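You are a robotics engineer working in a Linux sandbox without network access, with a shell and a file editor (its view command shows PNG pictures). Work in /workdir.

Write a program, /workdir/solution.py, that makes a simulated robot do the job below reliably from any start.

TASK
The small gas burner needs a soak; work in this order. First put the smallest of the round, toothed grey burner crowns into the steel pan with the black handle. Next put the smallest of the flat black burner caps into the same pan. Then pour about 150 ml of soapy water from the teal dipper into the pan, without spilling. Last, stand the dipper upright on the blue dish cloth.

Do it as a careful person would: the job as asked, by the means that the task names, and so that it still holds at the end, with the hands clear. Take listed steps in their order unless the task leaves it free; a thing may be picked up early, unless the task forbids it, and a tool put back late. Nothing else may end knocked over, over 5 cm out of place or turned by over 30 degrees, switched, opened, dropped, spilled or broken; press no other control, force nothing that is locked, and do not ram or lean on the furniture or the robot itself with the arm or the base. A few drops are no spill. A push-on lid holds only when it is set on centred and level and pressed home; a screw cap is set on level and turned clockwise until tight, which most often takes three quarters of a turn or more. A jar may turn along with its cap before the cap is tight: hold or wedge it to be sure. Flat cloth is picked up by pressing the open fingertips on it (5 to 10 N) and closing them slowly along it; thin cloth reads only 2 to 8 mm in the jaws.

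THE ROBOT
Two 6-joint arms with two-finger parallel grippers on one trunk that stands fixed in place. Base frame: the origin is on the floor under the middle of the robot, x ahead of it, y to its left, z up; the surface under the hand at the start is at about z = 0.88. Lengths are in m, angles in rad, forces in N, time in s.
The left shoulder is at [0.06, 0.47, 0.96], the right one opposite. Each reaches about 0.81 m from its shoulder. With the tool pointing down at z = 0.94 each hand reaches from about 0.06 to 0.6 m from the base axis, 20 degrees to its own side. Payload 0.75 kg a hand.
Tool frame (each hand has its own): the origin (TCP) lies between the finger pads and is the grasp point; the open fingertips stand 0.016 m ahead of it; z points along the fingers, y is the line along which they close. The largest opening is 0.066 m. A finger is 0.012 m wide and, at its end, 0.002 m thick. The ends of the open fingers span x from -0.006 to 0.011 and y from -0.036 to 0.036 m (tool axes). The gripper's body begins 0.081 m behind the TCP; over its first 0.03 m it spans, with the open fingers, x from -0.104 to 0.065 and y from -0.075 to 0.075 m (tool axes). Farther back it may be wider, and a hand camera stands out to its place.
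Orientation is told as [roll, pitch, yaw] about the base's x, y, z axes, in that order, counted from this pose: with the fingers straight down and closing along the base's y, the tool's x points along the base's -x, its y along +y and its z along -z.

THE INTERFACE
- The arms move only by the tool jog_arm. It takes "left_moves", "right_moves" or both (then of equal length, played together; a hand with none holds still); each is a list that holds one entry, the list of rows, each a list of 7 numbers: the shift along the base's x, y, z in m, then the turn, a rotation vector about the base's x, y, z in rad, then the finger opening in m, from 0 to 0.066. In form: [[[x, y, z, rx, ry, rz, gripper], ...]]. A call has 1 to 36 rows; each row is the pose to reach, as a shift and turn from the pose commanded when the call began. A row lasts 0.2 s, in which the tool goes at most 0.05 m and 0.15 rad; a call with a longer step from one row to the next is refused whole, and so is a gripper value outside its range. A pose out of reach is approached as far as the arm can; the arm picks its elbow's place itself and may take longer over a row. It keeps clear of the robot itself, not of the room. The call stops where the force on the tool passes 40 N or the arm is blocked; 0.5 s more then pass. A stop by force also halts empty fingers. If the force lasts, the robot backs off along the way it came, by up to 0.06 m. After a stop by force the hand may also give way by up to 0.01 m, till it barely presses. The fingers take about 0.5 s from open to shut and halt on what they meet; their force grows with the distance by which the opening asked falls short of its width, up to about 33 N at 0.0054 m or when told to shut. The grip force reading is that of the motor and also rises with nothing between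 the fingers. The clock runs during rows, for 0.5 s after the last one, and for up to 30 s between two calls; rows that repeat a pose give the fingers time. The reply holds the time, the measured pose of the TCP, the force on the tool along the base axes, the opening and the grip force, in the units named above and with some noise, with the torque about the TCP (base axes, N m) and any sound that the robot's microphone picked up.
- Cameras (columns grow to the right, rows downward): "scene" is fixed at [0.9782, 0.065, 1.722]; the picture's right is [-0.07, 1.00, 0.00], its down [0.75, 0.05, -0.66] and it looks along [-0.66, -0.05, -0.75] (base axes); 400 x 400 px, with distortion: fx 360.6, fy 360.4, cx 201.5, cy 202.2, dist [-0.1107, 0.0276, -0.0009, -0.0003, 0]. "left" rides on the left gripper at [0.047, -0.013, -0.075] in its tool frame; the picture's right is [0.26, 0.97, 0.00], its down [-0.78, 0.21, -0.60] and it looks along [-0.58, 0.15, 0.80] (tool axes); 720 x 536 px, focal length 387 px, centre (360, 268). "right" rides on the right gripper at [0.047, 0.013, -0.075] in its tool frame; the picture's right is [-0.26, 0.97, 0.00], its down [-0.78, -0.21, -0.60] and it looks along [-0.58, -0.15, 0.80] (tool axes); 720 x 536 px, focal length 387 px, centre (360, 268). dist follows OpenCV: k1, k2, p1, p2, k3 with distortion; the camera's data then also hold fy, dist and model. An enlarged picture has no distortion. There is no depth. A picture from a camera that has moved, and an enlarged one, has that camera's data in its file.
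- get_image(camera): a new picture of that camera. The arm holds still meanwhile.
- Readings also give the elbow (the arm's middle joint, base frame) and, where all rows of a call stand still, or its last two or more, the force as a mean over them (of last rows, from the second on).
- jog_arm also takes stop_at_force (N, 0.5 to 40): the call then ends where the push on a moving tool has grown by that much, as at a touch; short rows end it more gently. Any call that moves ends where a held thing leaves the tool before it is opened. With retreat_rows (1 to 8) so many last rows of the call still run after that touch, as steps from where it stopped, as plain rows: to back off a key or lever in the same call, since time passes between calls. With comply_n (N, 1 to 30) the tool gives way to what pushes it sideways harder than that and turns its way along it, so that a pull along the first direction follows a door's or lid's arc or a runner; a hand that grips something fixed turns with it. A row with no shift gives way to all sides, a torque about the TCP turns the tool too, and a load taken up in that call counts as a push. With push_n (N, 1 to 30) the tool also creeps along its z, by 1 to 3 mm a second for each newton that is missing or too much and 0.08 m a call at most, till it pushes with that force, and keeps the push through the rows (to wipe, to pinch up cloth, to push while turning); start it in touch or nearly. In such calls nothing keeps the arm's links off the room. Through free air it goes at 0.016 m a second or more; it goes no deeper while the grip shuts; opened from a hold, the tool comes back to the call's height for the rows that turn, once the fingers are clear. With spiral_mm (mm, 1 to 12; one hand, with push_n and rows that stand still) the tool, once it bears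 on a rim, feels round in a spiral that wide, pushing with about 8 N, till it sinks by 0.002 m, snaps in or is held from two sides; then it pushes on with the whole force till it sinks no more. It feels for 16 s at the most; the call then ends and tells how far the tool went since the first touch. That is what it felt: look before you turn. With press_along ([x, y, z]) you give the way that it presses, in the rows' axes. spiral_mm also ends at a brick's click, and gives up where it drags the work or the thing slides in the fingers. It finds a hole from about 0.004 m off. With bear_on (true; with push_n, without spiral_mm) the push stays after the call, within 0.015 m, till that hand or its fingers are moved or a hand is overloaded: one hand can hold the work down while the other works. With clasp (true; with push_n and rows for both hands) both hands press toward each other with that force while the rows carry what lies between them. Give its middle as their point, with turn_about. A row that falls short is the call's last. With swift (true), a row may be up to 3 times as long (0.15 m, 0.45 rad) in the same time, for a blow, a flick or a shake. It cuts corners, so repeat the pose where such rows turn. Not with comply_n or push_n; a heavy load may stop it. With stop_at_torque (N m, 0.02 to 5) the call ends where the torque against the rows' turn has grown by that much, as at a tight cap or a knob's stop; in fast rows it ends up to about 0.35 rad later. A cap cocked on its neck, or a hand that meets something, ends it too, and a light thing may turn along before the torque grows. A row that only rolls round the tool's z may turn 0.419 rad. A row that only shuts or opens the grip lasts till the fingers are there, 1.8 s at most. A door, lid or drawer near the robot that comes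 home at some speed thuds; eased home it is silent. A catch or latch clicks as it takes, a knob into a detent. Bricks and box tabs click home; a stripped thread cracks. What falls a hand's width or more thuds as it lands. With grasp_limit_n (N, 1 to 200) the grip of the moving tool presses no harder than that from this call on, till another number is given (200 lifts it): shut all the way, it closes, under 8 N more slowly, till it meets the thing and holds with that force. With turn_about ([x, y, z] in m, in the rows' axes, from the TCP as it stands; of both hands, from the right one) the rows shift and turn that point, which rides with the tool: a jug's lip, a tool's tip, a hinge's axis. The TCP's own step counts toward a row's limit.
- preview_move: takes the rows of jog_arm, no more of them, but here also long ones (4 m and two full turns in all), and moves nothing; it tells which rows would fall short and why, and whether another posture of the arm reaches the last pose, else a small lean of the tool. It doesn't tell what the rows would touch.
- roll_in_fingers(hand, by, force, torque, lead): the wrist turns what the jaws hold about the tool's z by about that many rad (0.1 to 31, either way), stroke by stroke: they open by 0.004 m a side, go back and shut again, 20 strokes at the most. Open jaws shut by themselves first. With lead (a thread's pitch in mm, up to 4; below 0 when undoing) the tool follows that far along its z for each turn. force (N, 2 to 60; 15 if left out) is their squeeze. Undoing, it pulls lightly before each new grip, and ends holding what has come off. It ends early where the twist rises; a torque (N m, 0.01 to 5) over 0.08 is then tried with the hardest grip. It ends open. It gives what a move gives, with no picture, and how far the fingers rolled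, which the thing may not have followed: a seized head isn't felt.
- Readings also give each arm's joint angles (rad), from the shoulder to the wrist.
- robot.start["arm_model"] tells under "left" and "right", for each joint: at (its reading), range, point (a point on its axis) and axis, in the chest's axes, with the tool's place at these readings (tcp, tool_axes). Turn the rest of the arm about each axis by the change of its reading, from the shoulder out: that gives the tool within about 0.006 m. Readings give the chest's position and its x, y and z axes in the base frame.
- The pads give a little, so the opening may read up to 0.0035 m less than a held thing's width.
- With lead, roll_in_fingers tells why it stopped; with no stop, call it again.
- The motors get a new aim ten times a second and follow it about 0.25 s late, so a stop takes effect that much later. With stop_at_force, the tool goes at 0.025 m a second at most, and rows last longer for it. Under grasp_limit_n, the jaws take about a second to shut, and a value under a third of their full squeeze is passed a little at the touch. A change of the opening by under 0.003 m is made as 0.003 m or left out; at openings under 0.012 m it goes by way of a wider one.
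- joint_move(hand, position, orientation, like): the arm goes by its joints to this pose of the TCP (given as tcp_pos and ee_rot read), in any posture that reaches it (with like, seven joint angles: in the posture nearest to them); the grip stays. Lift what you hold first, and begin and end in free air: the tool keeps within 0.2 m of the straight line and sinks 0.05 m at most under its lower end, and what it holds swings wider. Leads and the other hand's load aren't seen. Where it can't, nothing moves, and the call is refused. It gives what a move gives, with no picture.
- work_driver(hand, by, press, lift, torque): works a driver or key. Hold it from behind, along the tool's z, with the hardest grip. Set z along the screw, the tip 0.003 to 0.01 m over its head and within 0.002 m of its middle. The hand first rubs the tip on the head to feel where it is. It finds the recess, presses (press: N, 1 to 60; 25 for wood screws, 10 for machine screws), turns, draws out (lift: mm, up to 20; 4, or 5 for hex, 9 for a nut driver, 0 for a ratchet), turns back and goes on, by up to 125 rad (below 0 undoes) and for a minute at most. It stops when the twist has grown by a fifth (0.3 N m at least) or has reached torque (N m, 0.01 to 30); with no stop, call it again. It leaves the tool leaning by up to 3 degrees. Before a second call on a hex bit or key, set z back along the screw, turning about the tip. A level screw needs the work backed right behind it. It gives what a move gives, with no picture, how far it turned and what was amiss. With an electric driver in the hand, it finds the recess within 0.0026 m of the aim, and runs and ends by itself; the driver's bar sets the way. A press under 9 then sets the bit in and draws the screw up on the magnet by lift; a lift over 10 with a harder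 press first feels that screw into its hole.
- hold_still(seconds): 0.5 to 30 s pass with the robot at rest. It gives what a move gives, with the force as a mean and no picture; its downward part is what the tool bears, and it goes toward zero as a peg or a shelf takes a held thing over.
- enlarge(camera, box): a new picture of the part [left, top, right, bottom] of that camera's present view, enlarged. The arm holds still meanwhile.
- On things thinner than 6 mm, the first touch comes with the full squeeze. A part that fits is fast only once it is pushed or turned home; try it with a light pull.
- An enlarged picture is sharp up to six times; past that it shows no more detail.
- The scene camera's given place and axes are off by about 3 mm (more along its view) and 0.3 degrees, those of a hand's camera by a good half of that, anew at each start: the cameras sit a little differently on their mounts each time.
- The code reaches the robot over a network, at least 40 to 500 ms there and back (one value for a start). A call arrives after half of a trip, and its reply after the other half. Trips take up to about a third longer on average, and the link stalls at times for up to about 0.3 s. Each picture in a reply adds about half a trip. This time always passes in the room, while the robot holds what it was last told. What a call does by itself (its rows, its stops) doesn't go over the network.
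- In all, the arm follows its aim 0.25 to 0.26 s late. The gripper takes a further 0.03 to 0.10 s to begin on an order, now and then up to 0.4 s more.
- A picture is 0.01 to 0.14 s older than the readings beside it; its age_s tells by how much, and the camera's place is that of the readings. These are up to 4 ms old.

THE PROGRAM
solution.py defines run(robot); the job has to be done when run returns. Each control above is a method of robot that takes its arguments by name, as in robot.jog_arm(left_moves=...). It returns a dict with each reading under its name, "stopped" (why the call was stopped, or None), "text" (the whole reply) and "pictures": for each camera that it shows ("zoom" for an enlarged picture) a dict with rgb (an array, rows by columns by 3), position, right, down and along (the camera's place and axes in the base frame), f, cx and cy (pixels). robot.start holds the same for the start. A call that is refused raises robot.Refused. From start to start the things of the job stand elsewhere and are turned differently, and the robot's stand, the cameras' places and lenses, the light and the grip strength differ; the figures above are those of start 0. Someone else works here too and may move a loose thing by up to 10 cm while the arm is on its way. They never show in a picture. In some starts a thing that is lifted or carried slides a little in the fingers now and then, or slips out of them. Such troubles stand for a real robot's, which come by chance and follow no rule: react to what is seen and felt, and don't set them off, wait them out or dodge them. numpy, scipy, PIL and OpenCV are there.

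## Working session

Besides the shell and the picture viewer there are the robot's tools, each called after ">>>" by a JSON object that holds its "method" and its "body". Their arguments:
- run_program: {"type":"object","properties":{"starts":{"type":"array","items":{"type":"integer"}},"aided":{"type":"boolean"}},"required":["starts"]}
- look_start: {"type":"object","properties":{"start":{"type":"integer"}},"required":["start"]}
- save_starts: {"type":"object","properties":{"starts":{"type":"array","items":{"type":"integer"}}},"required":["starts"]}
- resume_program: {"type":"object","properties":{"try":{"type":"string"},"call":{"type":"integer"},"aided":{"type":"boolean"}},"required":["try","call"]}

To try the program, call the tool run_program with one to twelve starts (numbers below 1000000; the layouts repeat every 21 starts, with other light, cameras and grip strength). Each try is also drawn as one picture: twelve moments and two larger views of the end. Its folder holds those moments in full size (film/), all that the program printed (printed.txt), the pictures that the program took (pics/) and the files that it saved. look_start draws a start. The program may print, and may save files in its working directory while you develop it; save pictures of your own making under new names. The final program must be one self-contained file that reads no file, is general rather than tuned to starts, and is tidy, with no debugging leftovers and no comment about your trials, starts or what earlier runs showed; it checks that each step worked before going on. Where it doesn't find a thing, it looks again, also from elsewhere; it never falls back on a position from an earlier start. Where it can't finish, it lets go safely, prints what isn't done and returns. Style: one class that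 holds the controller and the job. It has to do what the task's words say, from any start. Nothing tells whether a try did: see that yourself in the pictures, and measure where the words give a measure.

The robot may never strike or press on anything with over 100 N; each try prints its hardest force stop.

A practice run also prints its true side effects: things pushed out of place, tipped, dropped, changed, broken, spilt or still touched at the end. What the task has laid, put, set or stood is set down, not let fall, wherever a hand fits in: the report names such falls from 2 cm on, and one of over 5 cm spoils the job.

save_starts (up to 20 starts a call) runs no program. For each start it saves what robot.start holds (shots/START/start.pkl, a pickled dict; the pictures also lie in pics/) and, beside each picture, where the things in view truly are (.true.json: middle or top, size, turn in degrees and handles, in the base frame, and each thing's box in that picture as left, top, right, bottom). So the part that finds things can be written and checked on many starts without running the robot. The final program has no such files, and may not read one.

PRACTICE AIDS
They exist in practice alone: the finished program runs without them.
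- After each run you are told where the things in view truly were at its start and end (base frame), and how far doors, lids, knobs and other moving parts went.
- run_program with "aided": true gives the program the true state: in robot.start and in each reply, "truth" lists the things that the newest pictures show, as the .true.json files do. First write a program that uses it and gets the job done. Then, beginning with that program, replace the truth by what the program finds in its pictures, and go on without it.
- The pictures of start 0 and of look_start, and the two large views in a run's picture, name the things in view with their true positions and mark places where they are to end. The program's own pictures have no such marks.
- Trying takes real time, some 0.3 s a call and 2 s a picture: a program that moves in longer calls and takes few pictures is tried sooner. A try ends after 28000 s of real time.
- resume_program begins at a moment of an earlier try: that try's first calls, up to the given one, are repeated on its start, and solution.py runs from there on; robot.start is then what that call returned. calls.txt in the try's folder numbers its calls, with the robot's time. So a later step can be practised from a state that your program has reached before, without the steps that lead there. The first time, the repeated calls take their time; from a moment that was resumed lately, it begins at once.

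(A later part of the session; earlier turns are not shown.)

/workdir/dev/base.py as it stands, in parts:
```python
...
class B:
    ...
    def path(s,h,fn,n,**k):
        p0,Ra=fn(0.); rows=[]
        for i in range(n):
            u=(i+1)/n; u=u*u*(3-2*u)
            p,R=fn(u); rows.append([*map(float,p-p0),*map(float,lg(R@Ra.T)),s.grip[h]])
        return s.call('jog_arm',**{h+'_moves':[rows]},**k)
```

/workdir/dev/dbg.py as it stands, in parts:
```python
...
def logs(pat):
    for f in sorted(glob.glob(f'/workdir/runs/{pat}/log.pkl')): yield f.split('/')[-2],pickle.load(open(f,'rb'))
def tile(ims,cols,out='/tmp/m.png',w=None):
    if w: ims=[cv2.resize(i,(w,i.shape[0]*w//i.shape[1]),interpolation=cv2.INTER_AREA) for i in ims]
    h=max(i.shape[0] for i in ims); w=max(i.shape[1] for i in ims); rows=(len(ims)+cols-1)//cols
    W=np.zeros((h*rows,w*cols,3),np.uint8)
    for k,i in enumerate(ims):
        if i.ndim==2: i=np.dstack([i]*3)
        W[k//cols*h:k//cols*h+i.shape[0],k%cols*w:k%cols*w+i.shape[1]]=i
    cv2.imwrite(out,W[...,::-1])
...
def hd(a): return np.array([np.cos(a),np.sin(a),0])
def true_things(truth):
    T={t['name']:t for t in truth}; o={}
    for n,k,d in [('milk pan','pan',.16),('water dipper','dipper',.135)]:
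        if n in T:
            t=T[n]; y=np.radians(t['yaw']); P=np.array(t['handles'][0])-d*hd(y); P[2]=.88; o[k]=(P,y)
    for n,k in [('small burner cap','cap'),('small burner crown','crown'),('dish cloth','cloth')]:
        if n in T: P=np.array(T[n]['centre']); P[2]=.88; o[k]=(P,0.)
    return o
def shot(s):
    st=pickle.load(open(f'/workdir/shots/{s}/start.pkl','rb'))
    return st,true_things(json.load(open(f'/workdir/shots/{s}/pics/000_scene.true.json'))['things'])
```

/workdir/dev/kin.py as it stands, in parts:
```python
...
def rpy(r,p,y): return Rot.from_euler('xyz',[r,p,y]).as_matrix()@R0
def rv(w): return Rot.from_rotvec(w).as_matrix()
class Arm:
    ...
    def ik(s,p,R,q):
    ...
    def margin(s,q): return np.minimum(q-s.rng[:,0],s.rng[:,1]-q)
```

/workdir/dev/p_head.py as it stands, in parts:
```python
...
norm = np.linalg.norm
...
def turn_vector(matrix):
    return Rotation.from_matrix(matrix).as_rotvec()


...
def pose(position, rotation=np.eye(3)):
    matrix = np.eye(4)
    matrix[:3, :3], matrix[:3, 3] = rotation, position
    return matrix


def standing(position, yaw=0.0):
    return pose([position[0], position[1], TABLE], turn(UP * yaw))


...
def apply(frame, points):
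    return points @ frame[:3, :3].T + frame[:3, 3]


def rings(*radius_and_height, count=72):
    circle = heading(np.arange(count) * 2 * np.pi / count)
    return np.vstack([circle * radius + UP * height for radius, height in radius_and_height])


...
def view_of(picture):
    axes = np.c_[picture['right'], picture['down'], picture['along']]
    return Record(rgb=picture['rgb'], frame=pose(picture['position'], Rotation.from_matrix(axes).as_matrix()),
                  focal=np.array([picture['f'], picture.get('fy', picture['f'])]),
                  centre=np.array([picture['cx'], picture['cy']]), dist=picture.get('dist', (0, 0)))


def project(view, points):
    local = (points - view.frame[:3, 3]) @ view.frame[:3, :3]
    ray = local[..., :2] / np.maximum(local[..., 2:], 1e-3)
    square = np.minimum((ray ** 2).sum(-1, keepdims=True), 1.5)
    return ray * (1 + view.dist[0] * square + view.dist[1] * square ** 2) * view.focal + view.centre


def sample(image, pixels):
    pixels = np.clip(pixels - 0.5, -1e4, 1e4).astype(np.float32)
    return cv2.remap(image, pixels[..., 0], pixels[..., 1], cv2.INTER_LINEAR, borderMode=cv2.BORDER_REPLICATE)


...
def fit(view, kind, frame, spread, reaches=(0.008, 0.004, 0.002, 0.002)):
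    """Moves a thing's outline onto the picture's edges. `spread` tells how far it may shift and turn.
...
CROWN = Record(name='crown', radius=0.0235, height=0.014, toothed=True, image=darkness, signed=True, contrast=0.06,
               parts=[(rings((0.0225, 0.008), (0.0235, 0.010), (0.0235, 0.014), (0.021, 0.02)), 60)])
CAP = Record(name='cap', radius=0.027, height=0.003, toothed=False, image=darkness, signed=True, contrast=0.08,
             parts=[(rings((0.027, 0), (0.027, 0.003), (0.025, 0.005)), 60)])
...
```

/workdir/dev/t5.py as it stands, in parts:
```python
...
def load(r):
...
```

View /tmp/dipper.png

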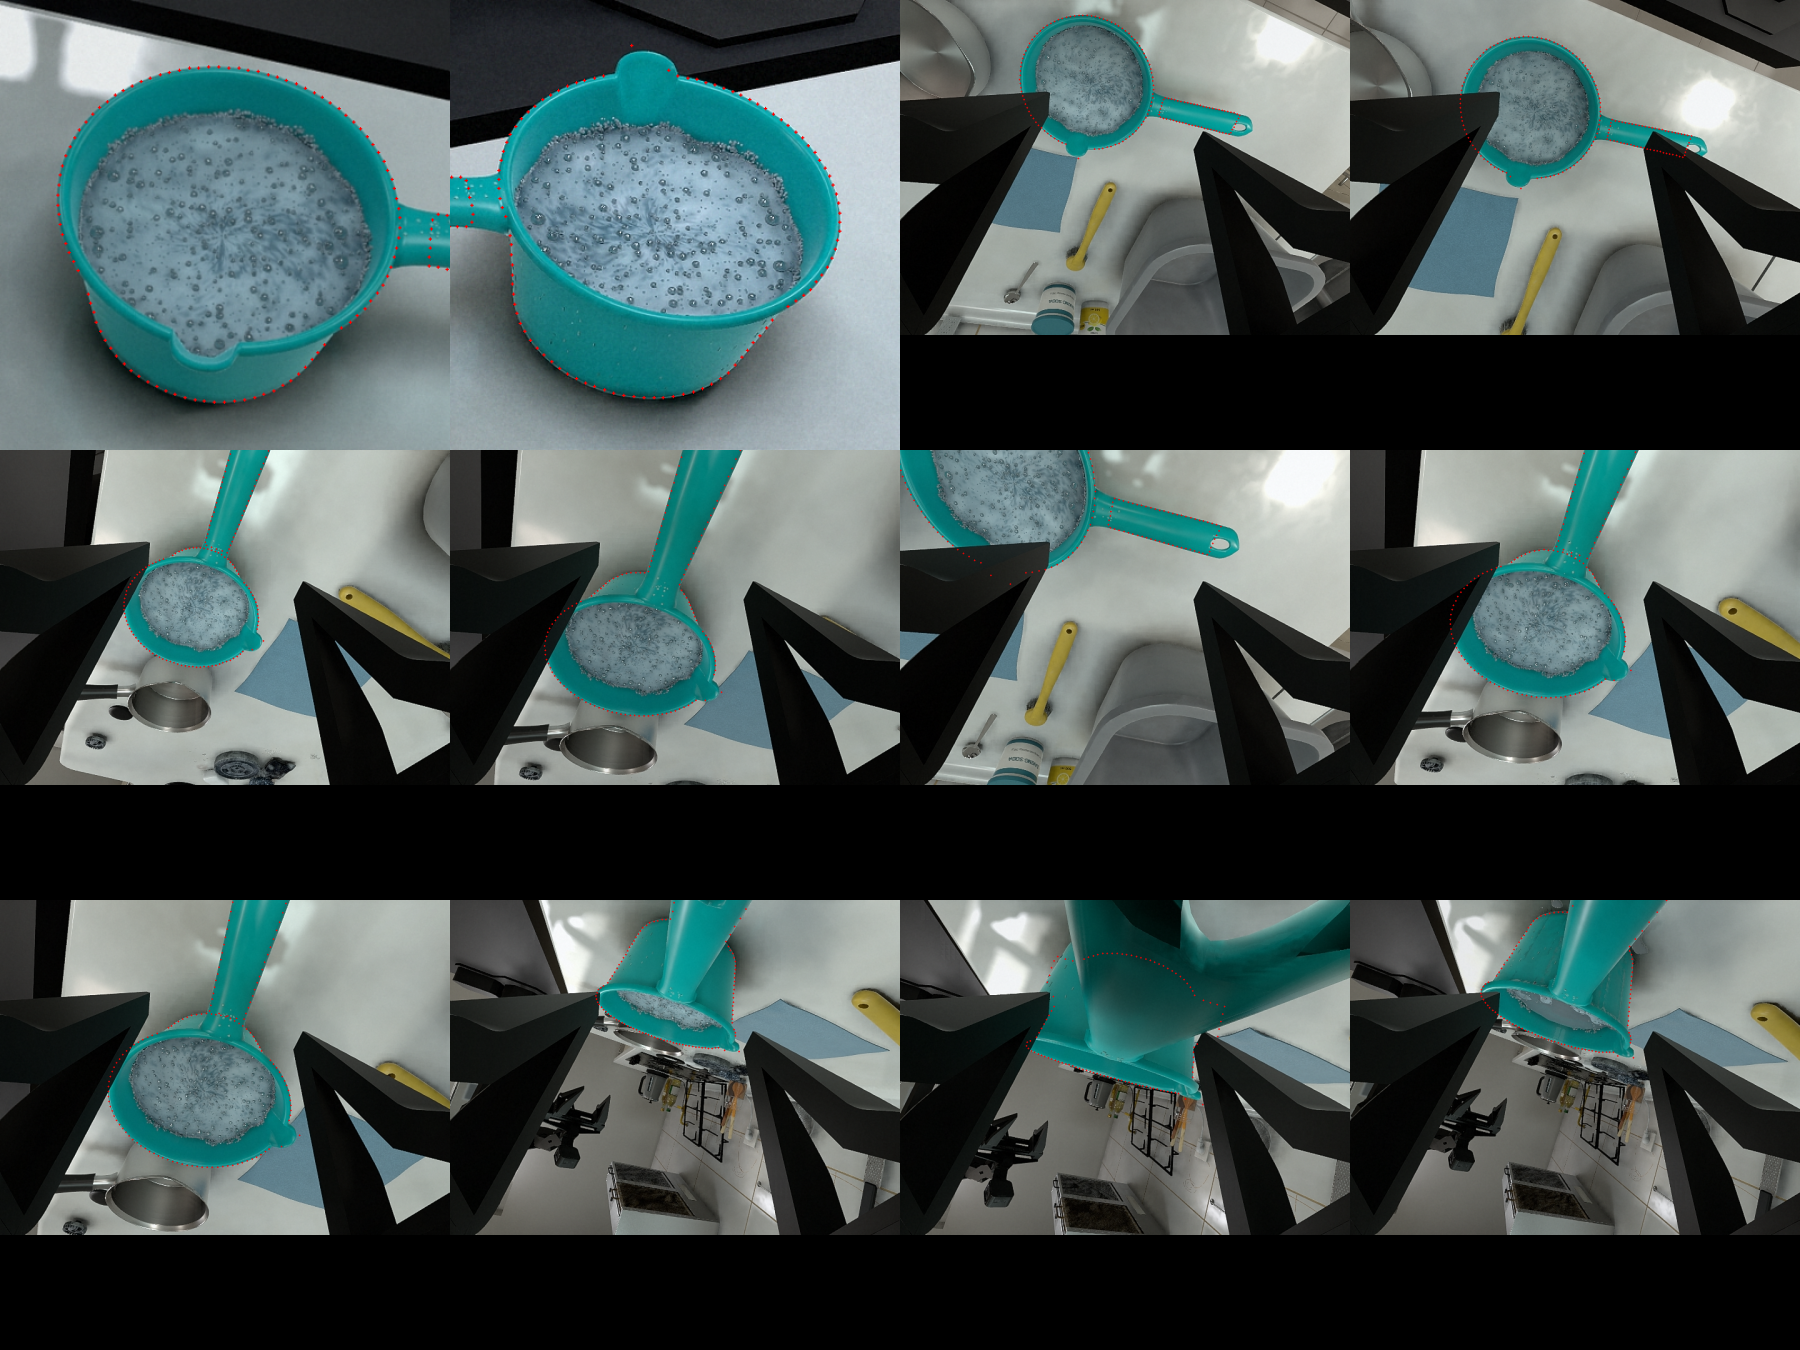

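View /tmp/crown.png

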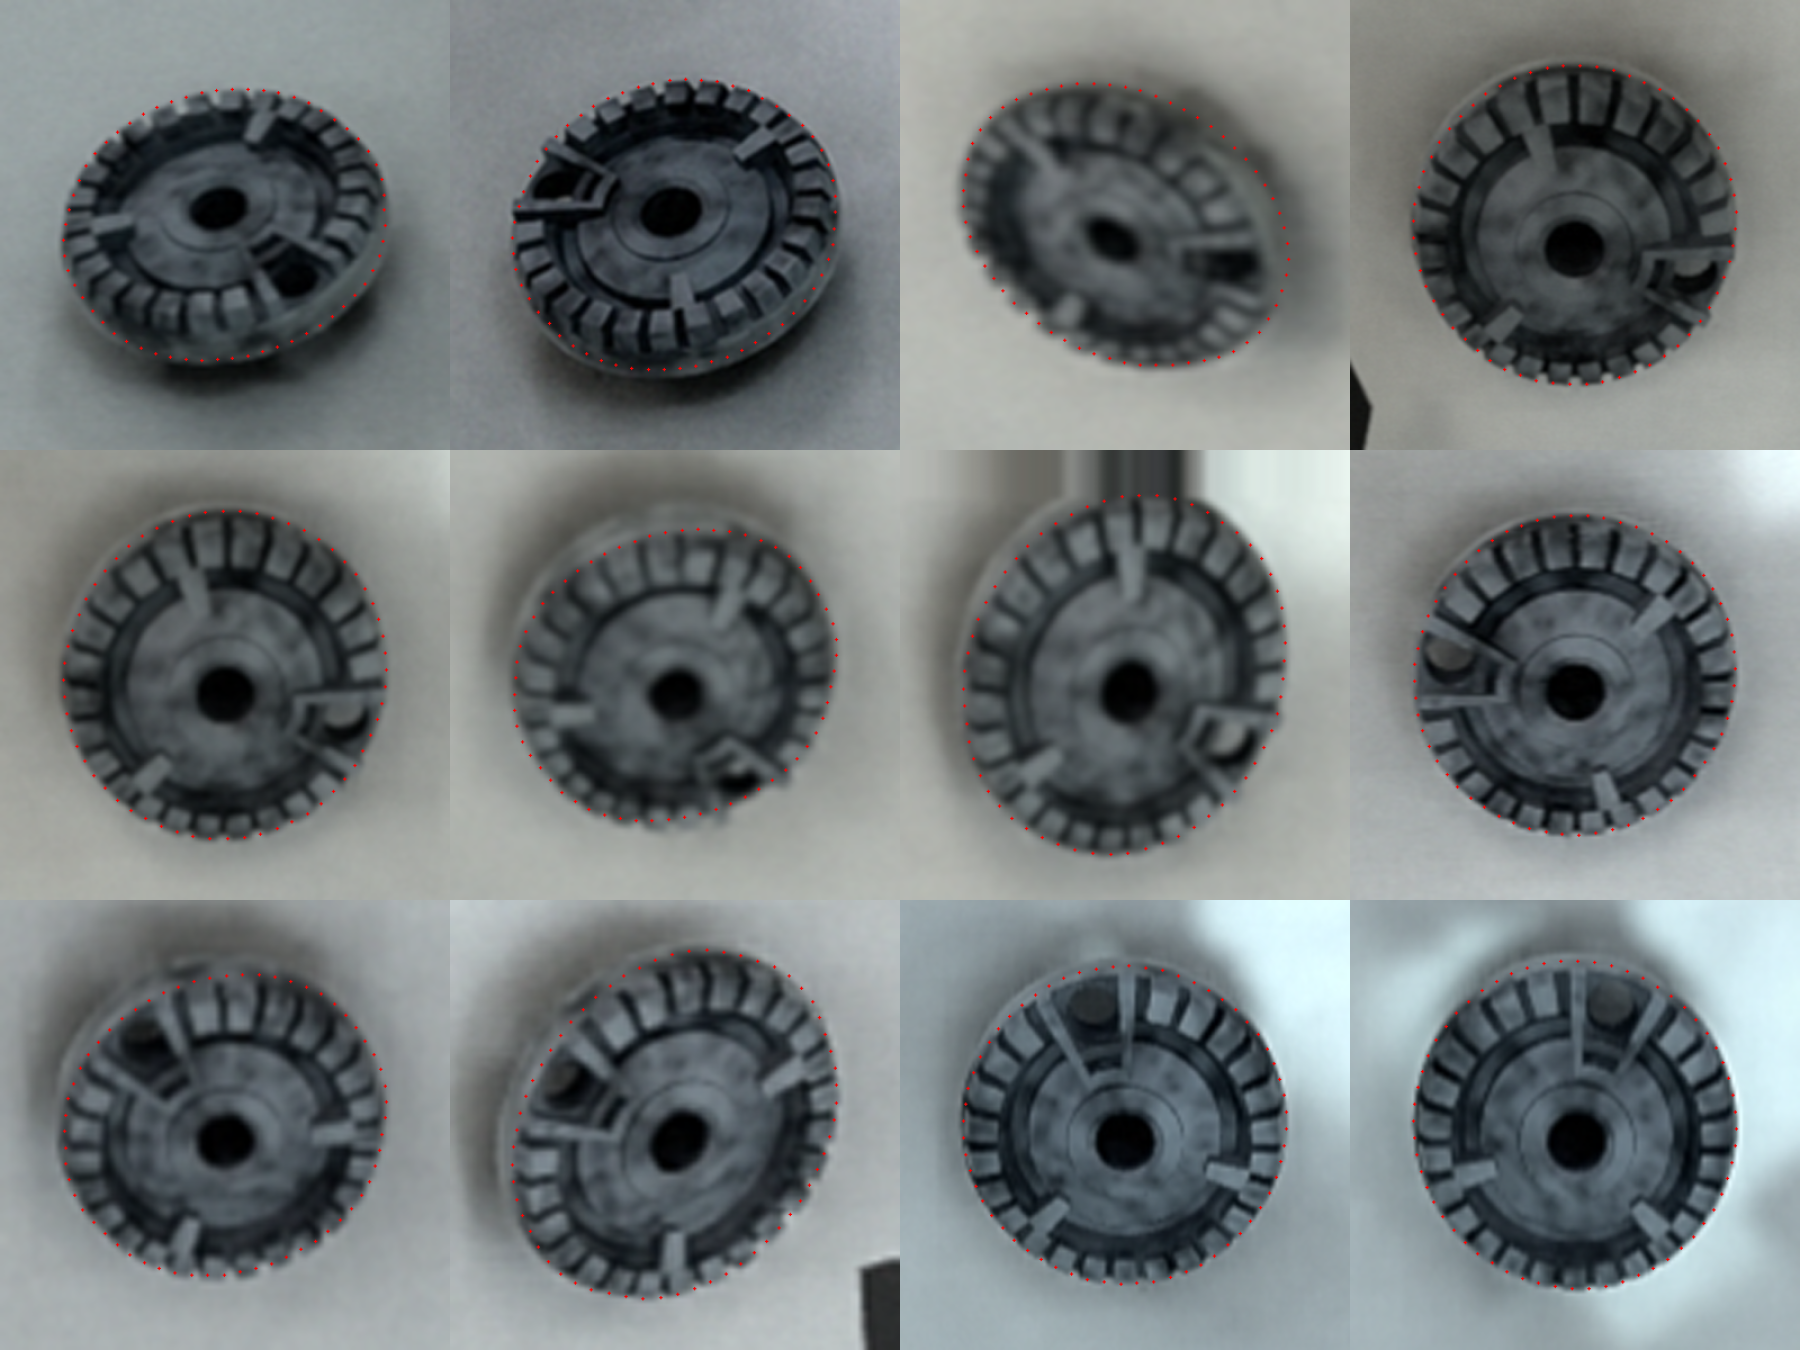

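View /tmp/pan.png

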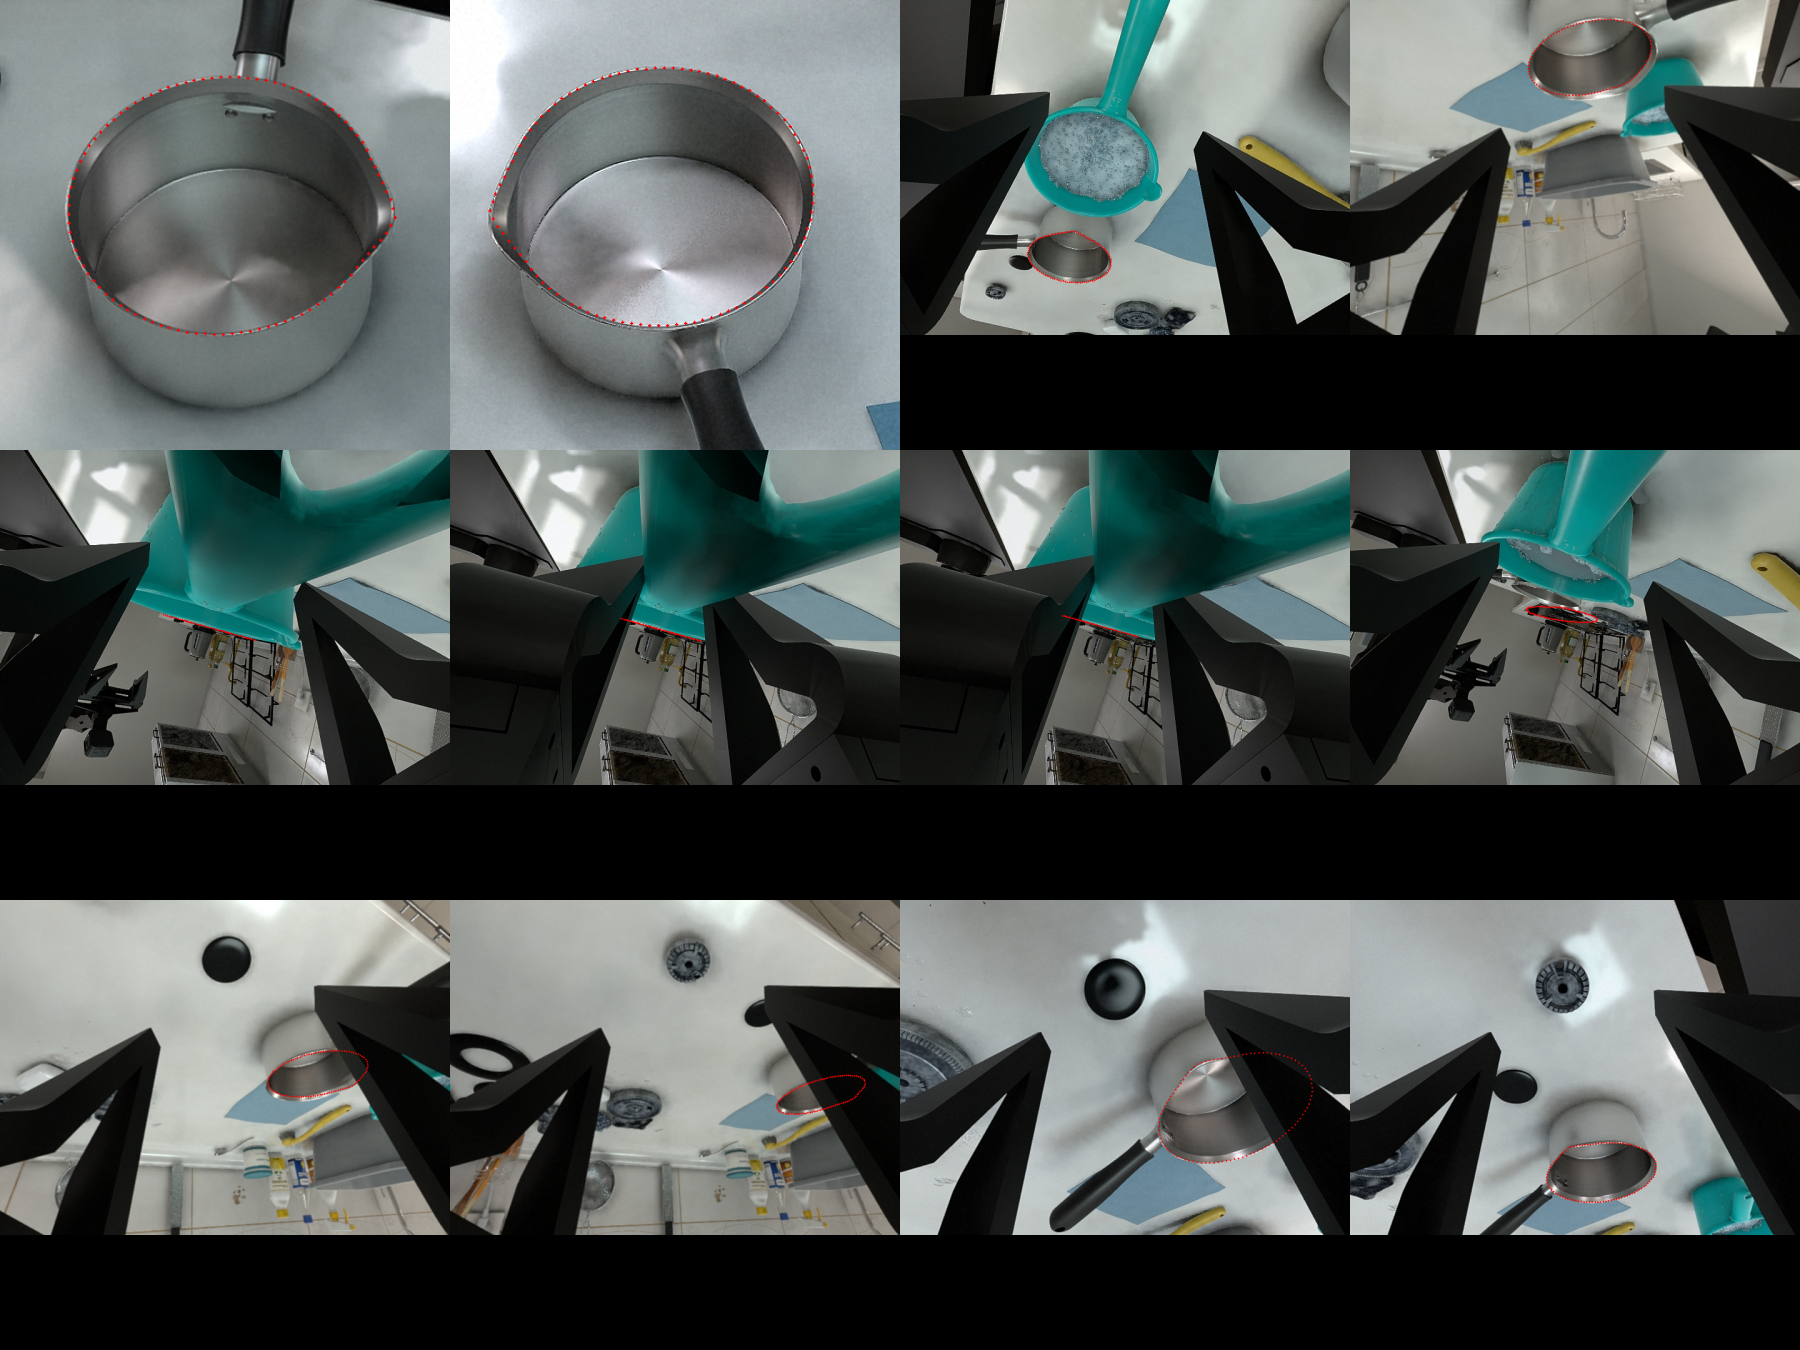

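```bash
cd /workdir; cat > /tmp/a.py <<'E'
import sys; sys.path.insert(0,'/workdir/dev')
from dbg import *
from kin import *
np.set_printoptions(precision=2,suppress=True,linewidth=200)
for s in range(21):
    st,T=shot(s); A=Arm(st,'left'); P,y=T['dipper']; allt=[]
    for c in ['scene','left','right']: allt+=json.load(open(f'shots/{s}/pics/000_{c}.true.json'))['things']
    out=[]
    for al in (.5,):
      R=rv([0,0,y-np.pi])@rpy(0,-al,0); G=P+.11*hd(y)+[0,0,.082]+.03*R[:,2]
      for off in (0*G,np.array([0,0,.03]),np.array([0,0,.115]),-.07*R[:,2],-.12*R[:,2]):
        q=A.at.copy(); p=G+off; q[0]=0; q,e=A.ik(p,R,q); q[5]=(q[5]+np.pi)%(2*np.pi)-np.pi
        out.append('%5.2f'%A.margin(q)[:5].min() if e<1e-3 else '  -  ')
    d=lambda a,b: np.linalg.norm(T[a][0]-T[b][0])
    print('%2d'%s,'dip',P[:2],'%4d'%np.degrees(y),*out,'q6 %4d'%np.degrees(q[5]),'pan',T['pan'][0][:2],'%4d'%np.degrees(T['pan'][1]),'cloth',T['cloth'][0][1].round(2),'d dp %.2f cr-p %.3f cap-p %.3f c-c %.3f'%(d('dipper','pan'),d('crown','pan'),d('cap','pan'),d('cap','crown')),'cam',np.array(st['pictures']['scene']['position']))
print(A.rng, A.at)
print({t['name']:(t['centre'],t.get('size')) for n,L in logs('010_start21') for t in L[0][2]['truth']})
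E
python3 /tmp/a.py
```

```text
 0 dip [0.38 0.2 ]   96  0.99  1.04  0.92  1.03  0.86 q6  -85 pan [0.42 0.  ] -171 cloth 0.11 d dp 0.20 cr-p 0.333 cap-p 0.190 c-c 0.145 cam [0.98 0.07 1.72]
 1 dip [0.35 0.28] -104  0.63  0.55  0.30  0.40  0.22 q6  132 pan [ 0.44 -0.06]    0 cloth 0.11 d dp 0.35 cr-p 0.222 cap-p 0.138 c-c 0.138 cam [ 0.87 -0.45  1.58]
 2 dip [0.32 0.2 ]   97  0.79  0.86  0.95  0.89  0.87 q6  -81 pan [ 0.44 -0.06]    0 cloth 0.11 d dp 0.28 cr-p 0.228 cap-p 0.176 c-c 0.164 cam [ 0.75 -0.45  1.66]
 3 dip [0.34 0.25]  -99  0.53  0.44  0.19  0.27  0.04 q6  136 pan [ 0.44 -0.06]    0 cloth 0.11 d dp 0.32 cr-p 0.193 cap-p 0.212 c-c 0.191 cam [ 0.85 -0.22  1.71]
 4 dip [0.43 0.16] -177  1.08  1.12  0.93  1.06  0.90 q6   78 pan [ 0.43 -0.03] -170 cloth 0.11 d dp 0.19 cr-p 0.179 cap-p 0.262 c-c 0.114 cam [ 0.87 -0.56  1.53]
 5 dip [0.3  0.21]   77  0.90  0.96  0.76  0.86  0.69 q6 -103 pan [ 0.44 -0.06]    0 cloth 0.11 d dp 0.31 cr-p 0.163 cap-p 0.247 c-c 0.237 cam [0.87 0.6  1.57]
 6 dip [0.28 0.32]  -11  0.49  0.40  0.14  0.24  0.02 q6 -165 pan [0.44 0.04]    0 cloth 0.21 d dp 0.32 cr-p 0.156 cap-p 0.274 c-c 0.202 cam [ 0.83 -0.2   1.79]
 7 dip [0.36 0.34]   92  0.94  0.92  0.66  0.77  0.60 q6 -112 pan [ 0.44 -0.01]    0 cloth 0.16 d dp 0.36 cr-p 0.190 cap-p 0.230 c-c 0.206 cam [0.72 0.57 1.82]
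 8 dip [0.4  0.18]  110  0.93  0.99  1.08  0.99  1.03 q6  -65 pan [ 0.44 -0.06]    0 cloth 0.11 d dp 0.24 cr-p 0.145 cap-p 0.237 c-c 0.098 cam [0.83 0.61 1.69]
 9 dip [0.42 0.16]  173  1.06  1.12  1.04  1.12  1.00 q6   69 pan [ 0.44 -0.06]    0 cloth 0.11 d dp 0.22 cr-p 0.154 cap-p 0.144 c-c 0.152 cam [ 0.94 -0.39  1.52]
10 dip [0.4  0.12]  180  1.05  1.09  0.90  1.02  0.87 q6   81 pan [ 0.44 -0.06]    0 cloth 0.11 d dp 0.18 cr-p 0.135 cap-p 0.238 c-c 0.151 cam [ 0.81 -0.37  1.72]
11 dip [0.38 0.28] -123  0.79  0.71  0.47  0.58  0.41 q6  120 pan [ 0.44 -0.06]    0 cloth 0.11 d dp 0.34 cr-p 0.267 cap-p 0.297 c-c 0.126 cam [0.9  0.66 1.59]
12 dip [0.4  0.13]  110  1.01  1.07  1.13  1.05  1.11 q6  -55 pan [ 0.42 -0.09] -151 cloth 0.06 d dp 0.22 cr-p 0.260 cap-p 0.250 c-c 0.189 cam [0.96 0.86 1.91]
13 dip [0.29 0.18]   22  0.63  0.55  0.30  0.39  0.20 q6 -129 pan [ 0.44 -0.06]    0 cloth 0.11 d dp 0.28 cr-p 0.225 cap-p 0.228 c-c 0.109 cam [0.97 0.5  1.64]
14 dip [0.33 0.27]   77  0.98  0.91  0.66  0.77  0.60 q6 -112 pan [ 0.44 -0.06]    0 cloth 0.11 d dp 0.35 cr-p 0.179 cap-p 0.199 c-c 0.214 cam [ 0.93 -0.43  1.54]
15 dip [0.43 0.25]  174  0.82  0.89  1.11  0.89  0.97 q6   59 pan [0.44 0.04]    0 cloth 0.21 d dp 0.21 cr-p 0.193 cap-p 0.236 c-c 0.124 cam [0.76 0.42 1.75]
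16 dip [0.33 0.29]   74  0.95  0.86  0.60  0.71  0.55 q6 -117 pan [ 0.43 -0.  ]  170 cloth 0.16 d dp 0.31 cr-p 0.208 cap-p 0.245 c-c 0.089 cam [ 0.96 -0.16  1.69]
17 dip [0.35 0.27]  -68  0.34  0.26 -0.04  0.01   -   q6  153 pan [ 0.44 -0.06]    0 cloth 0.11 d dp 0.34 cr-p 0.163 cap-p 0.248 c-c 0.085 cam [0.76 0.55 1.76]
18 dip [0.29 0.26]   54  0.86  0.77  0.52  0.63  0.47 q6 -124 pan [ 0.44 -0.01]    0 cloth 0.16 d dp 0.31 cr-p 0.240 cap-p 0.197 c-c 0.082 cam [0.96 0.35 1.68]
19 dip [0.36 0.3 ] -105  0.68  0.60  0.35  0.45  0.28 q6  130 pan [ 0.44 -0.01]    0 cloth 0.16 d dp 0.32 cr-p 0.169 cap-p 0.157 c-c 0.116 cam [ 0.92 -0.07  1.72]
20 dip [0.44 0.23]  -93  0.28  0.18   -     -     -   q6  126 pan [ 0.41 -0.08]    3 cloth 0.11 d dp 0.31 cr-p 0.239 cap-p 0.139 c-c 0.103 cam [0.83 0.72 1.54]
[[-3.05  3.05]
 [-1.82  1.22]
 [ 0.03  3.11]
 [-3.05  3.05]
 [-1.83  2.2 ]
 [-3.05  3.05]] [ 0.   -0.33  1.57 -0.    1.91  0.  ]
{'small burner crown': ([0.314, -0.317, 0.89], [0.047, 0.047, 0.02]), 'milk pan': ([0.342, -0.009, 0.929], [0.288, 0.145, 0.098]), 'small burner cap': ([0.344, -0.175, 0.882], [0.054, 0.054, 0.005]), 'water dipper': ([0.38, 0.265, 0.925], [0.282, 0.162, 0.091]), 'dish cloth': ([0.628, 0.113, 0.881], None)}
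```

```bash
cd /workdir; cat > /tmp/a.py <<'E'
import sys; sys.path.insert(0,'/workdir/dev')
from dbg import *
from p_head import *
from kin import rpy
for n,L in logs('008*'):
    D=[]
    for i,(nm,k,o) in enumerate(L):
        if 'right_tcp_pos' in o: last=o
        if nm=='get_image':
            v=view_of(o['pictures']['right']); M=np.linalg.inv(pose(last['right_tcp_pos'],rpy(*last['right_ee_rot'])))@v.frame
            D.append(np.r_[M[:3,3]*1000,np.degrees(turn_vector(M[:3,:3]))])
    D=np.array(D); print(n,D.mean(0),D.std(0),np.abs(D-np.median(D,0)).max(0))
print({k:v for k,v in o.items() if k not in('pictures','truth')}); print({k:v for k,v in o['pictures']['right'].items() if k!='rgb'})
print(last['text']); print(L[0][2]['arm_model']['right'])
def teeth(v,F,k):
    g=v.rgb.mean(2,dtype=np.float32); sc=norm(F[:3,3]-v.frame[:3,3])/v.focal[0]; g=cv2.GaussianBlur(g,(0,0),max(.7,.0005/sc))
    p=sample(g,project(v,apply(F,rings((.019,.019 if k is CROWN else .005),count=240)))[None])[0]
    o=np.median(sample(g,project(v,apply(F,rings((.036,0))))[None])[0])
    hp=p-cv2.GaussianBlur(np.tile(p,3)[None],(0,0),4)[0,240:480]
    return np.median(np.abs(hp))/o, np.median(p)/o
for n,L in list(logs('010*')):
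    T=true_things(L[0][2]['truth']); out=[]
    for i,k in [(3,CAP),(4,CROWN)]:
        v=view_of(L[i][2]['pictures']['zoom']); P,y=T[k.name]
        F,sh=fit(v,k,standing(P,y),[.01,.01,1e-6,1e-6,1e-6,.1],(.015,.008,.004,.002,.002)); out+=teeth(v,F,k)
    print(n,np.array(out))
E
python3 /tmp/a.py
```

```text
008_start0 [ 46.459   12.6133 -75.0086 -25.7372 -33.4095 100.8829] [0.4792 0.6868 0.5754 0.119  0.0978 0.1521] [1.5944 1.3433 1.7059 0.4179 0.286  0.4961]
008_start1 [ 47.6419  12.294  -75.1714 -25.7623 -33.4083 100.794 ] [0.3769 0.6154 0.5872 0.0984 0.1116 0.1137] [0.949  1.7214 1.3921 0.3309 0.2575 0.3282]
008_start6 [ 46.6041  12.17   -75.1123 -25.6718 -33.4069 100.7865] [0.4434 0.5801 0.3211 0.0711 0.073  0.0991] [0.9202 1.1133 0.777  0.2232 0.1661 0.2092]
{'stopped': None, 'text': 'taken', 'taken': ''}
{'position': array([ 0.2179, -0.2135,  1.1336]), 'right': array([-0.6244,  0.7623,  0.1702]), 'down': array([0.6855, 0.4304, 0.5872]), 'along': array([ 0.3744,  0.4833, -0.7914]), 'f': 387.4, 'cx': 360.0, 'cy': 268.0, 'age_s': 0.089}
time_s: 79.8
left_tcp_pos: [0.265, 0.1188, 1.1644]
left_ee_rot: [0.012, 0.005, -0.002]
left_force: [-0.1, -0.5, -0.8]
left_torque: [0.01, 0.02, 0.02]
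left_finger_gap: 0.066
left_grip_force: 0.3
left_joint angles: [1.044, 0.279, 0.0, 0.834, 0.0, 2.04, 1.04]
left_elbow: [0.1299, 0.3489, 1.2318]
right_tcp_pos: [0.2465, -0.173, 1.0599]
right_ee_rot: [0.166, -0.043, 0.942]
right_force: [0.8, 2.6, 6.5]
right_torque: [-0.27, 0.09, 0.05]
right_finger_gap: 0.066
right_grip_force: 0.0
right_joint angles: [0.916, -0.059, 0.0, 1.649, 0.166, 1.513, -0.037]
right_elbow: [0.0849, -0.437, 1.2631]
right joints allow a turn about the tool's z of: [2.967, -2.967]
chest position: [0.0001, 0.0002, 0.9601]
chest axes: [[1.0, 0.0, 0.0], [0.0, 1.0, 0.0], [0.0, 0.0, 1.0]]
{'at': [1.0465, 0.34086, 0.0, 0.7395, 0.0, 2.07432, 1.0451], 'range': [[-3.05433, 3.05433], [-1.81514, 1.22173], [0.0, 0.0], [0.03491, 3.10669], [-3.05433, 3.05433], [-1.8326, 2.19911], [-3.05433, 3.05433]], 'point': [[0.06, -0.47, -0.0481], [0.06, -0.47, 0.0], [0.06, -0.47, 0.0], [0.1383, -0.3346, 0.2628], [0.2266, -0.1819, 0.357], [0.2708, -0.1055, 0.4041], [0.2701, -0.1067, 0.2994]], 'axis': [[0.0, 0.0, 1.0], [-0.8656, 0.5007, 0.0], [0.0, 0.0, 0.0], [-0.8656, 0.5007, 0.0], [0.4417, 0.7636, 0.471], [-0.8656, 0.5007, 0.0], [-0.0066, -0.0113, -0.9999]], 'slides': [False, False, False, False, False, False, False], 'tcp': [0.2696, -0.1078, 0.2044], 'tool_axes': [[-1.0, -0.0004, 0.0058], [-0.0005, 0.9999, -0.0113], [-0.0058, -0.0113, -0.9999]]}
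010_start21 [0.0025 0.0455 0.0809 0.4784]
010_start22 [0.0045 0.1819 0.0792 0.3696]
010_start23 [0.0012 0.1666 0.0712 0.425 ]
010_start24 [0.0031 0.1218 0.0508 0.2959]
010_start25 [0.0038 0.2775 0.0722 0.3353]
010_start26 [0.0018 0.1128 0.0637 0.4284]
010_start27 [0.002  0.1213 0.0528 0.3457]
010_start28 [0.0018 0.1133 0.0809 0.4017]
010_start29 [0.0018 0.2984 0.0852 0.4613]
010_start30 [0.0022 0.1169 0.0752 0.4459]
010_start31 [0.0023 0.0666 0.0862 0.663 ]
010_start32 [0.0016 0.0668 0.0642 0.2857]
```

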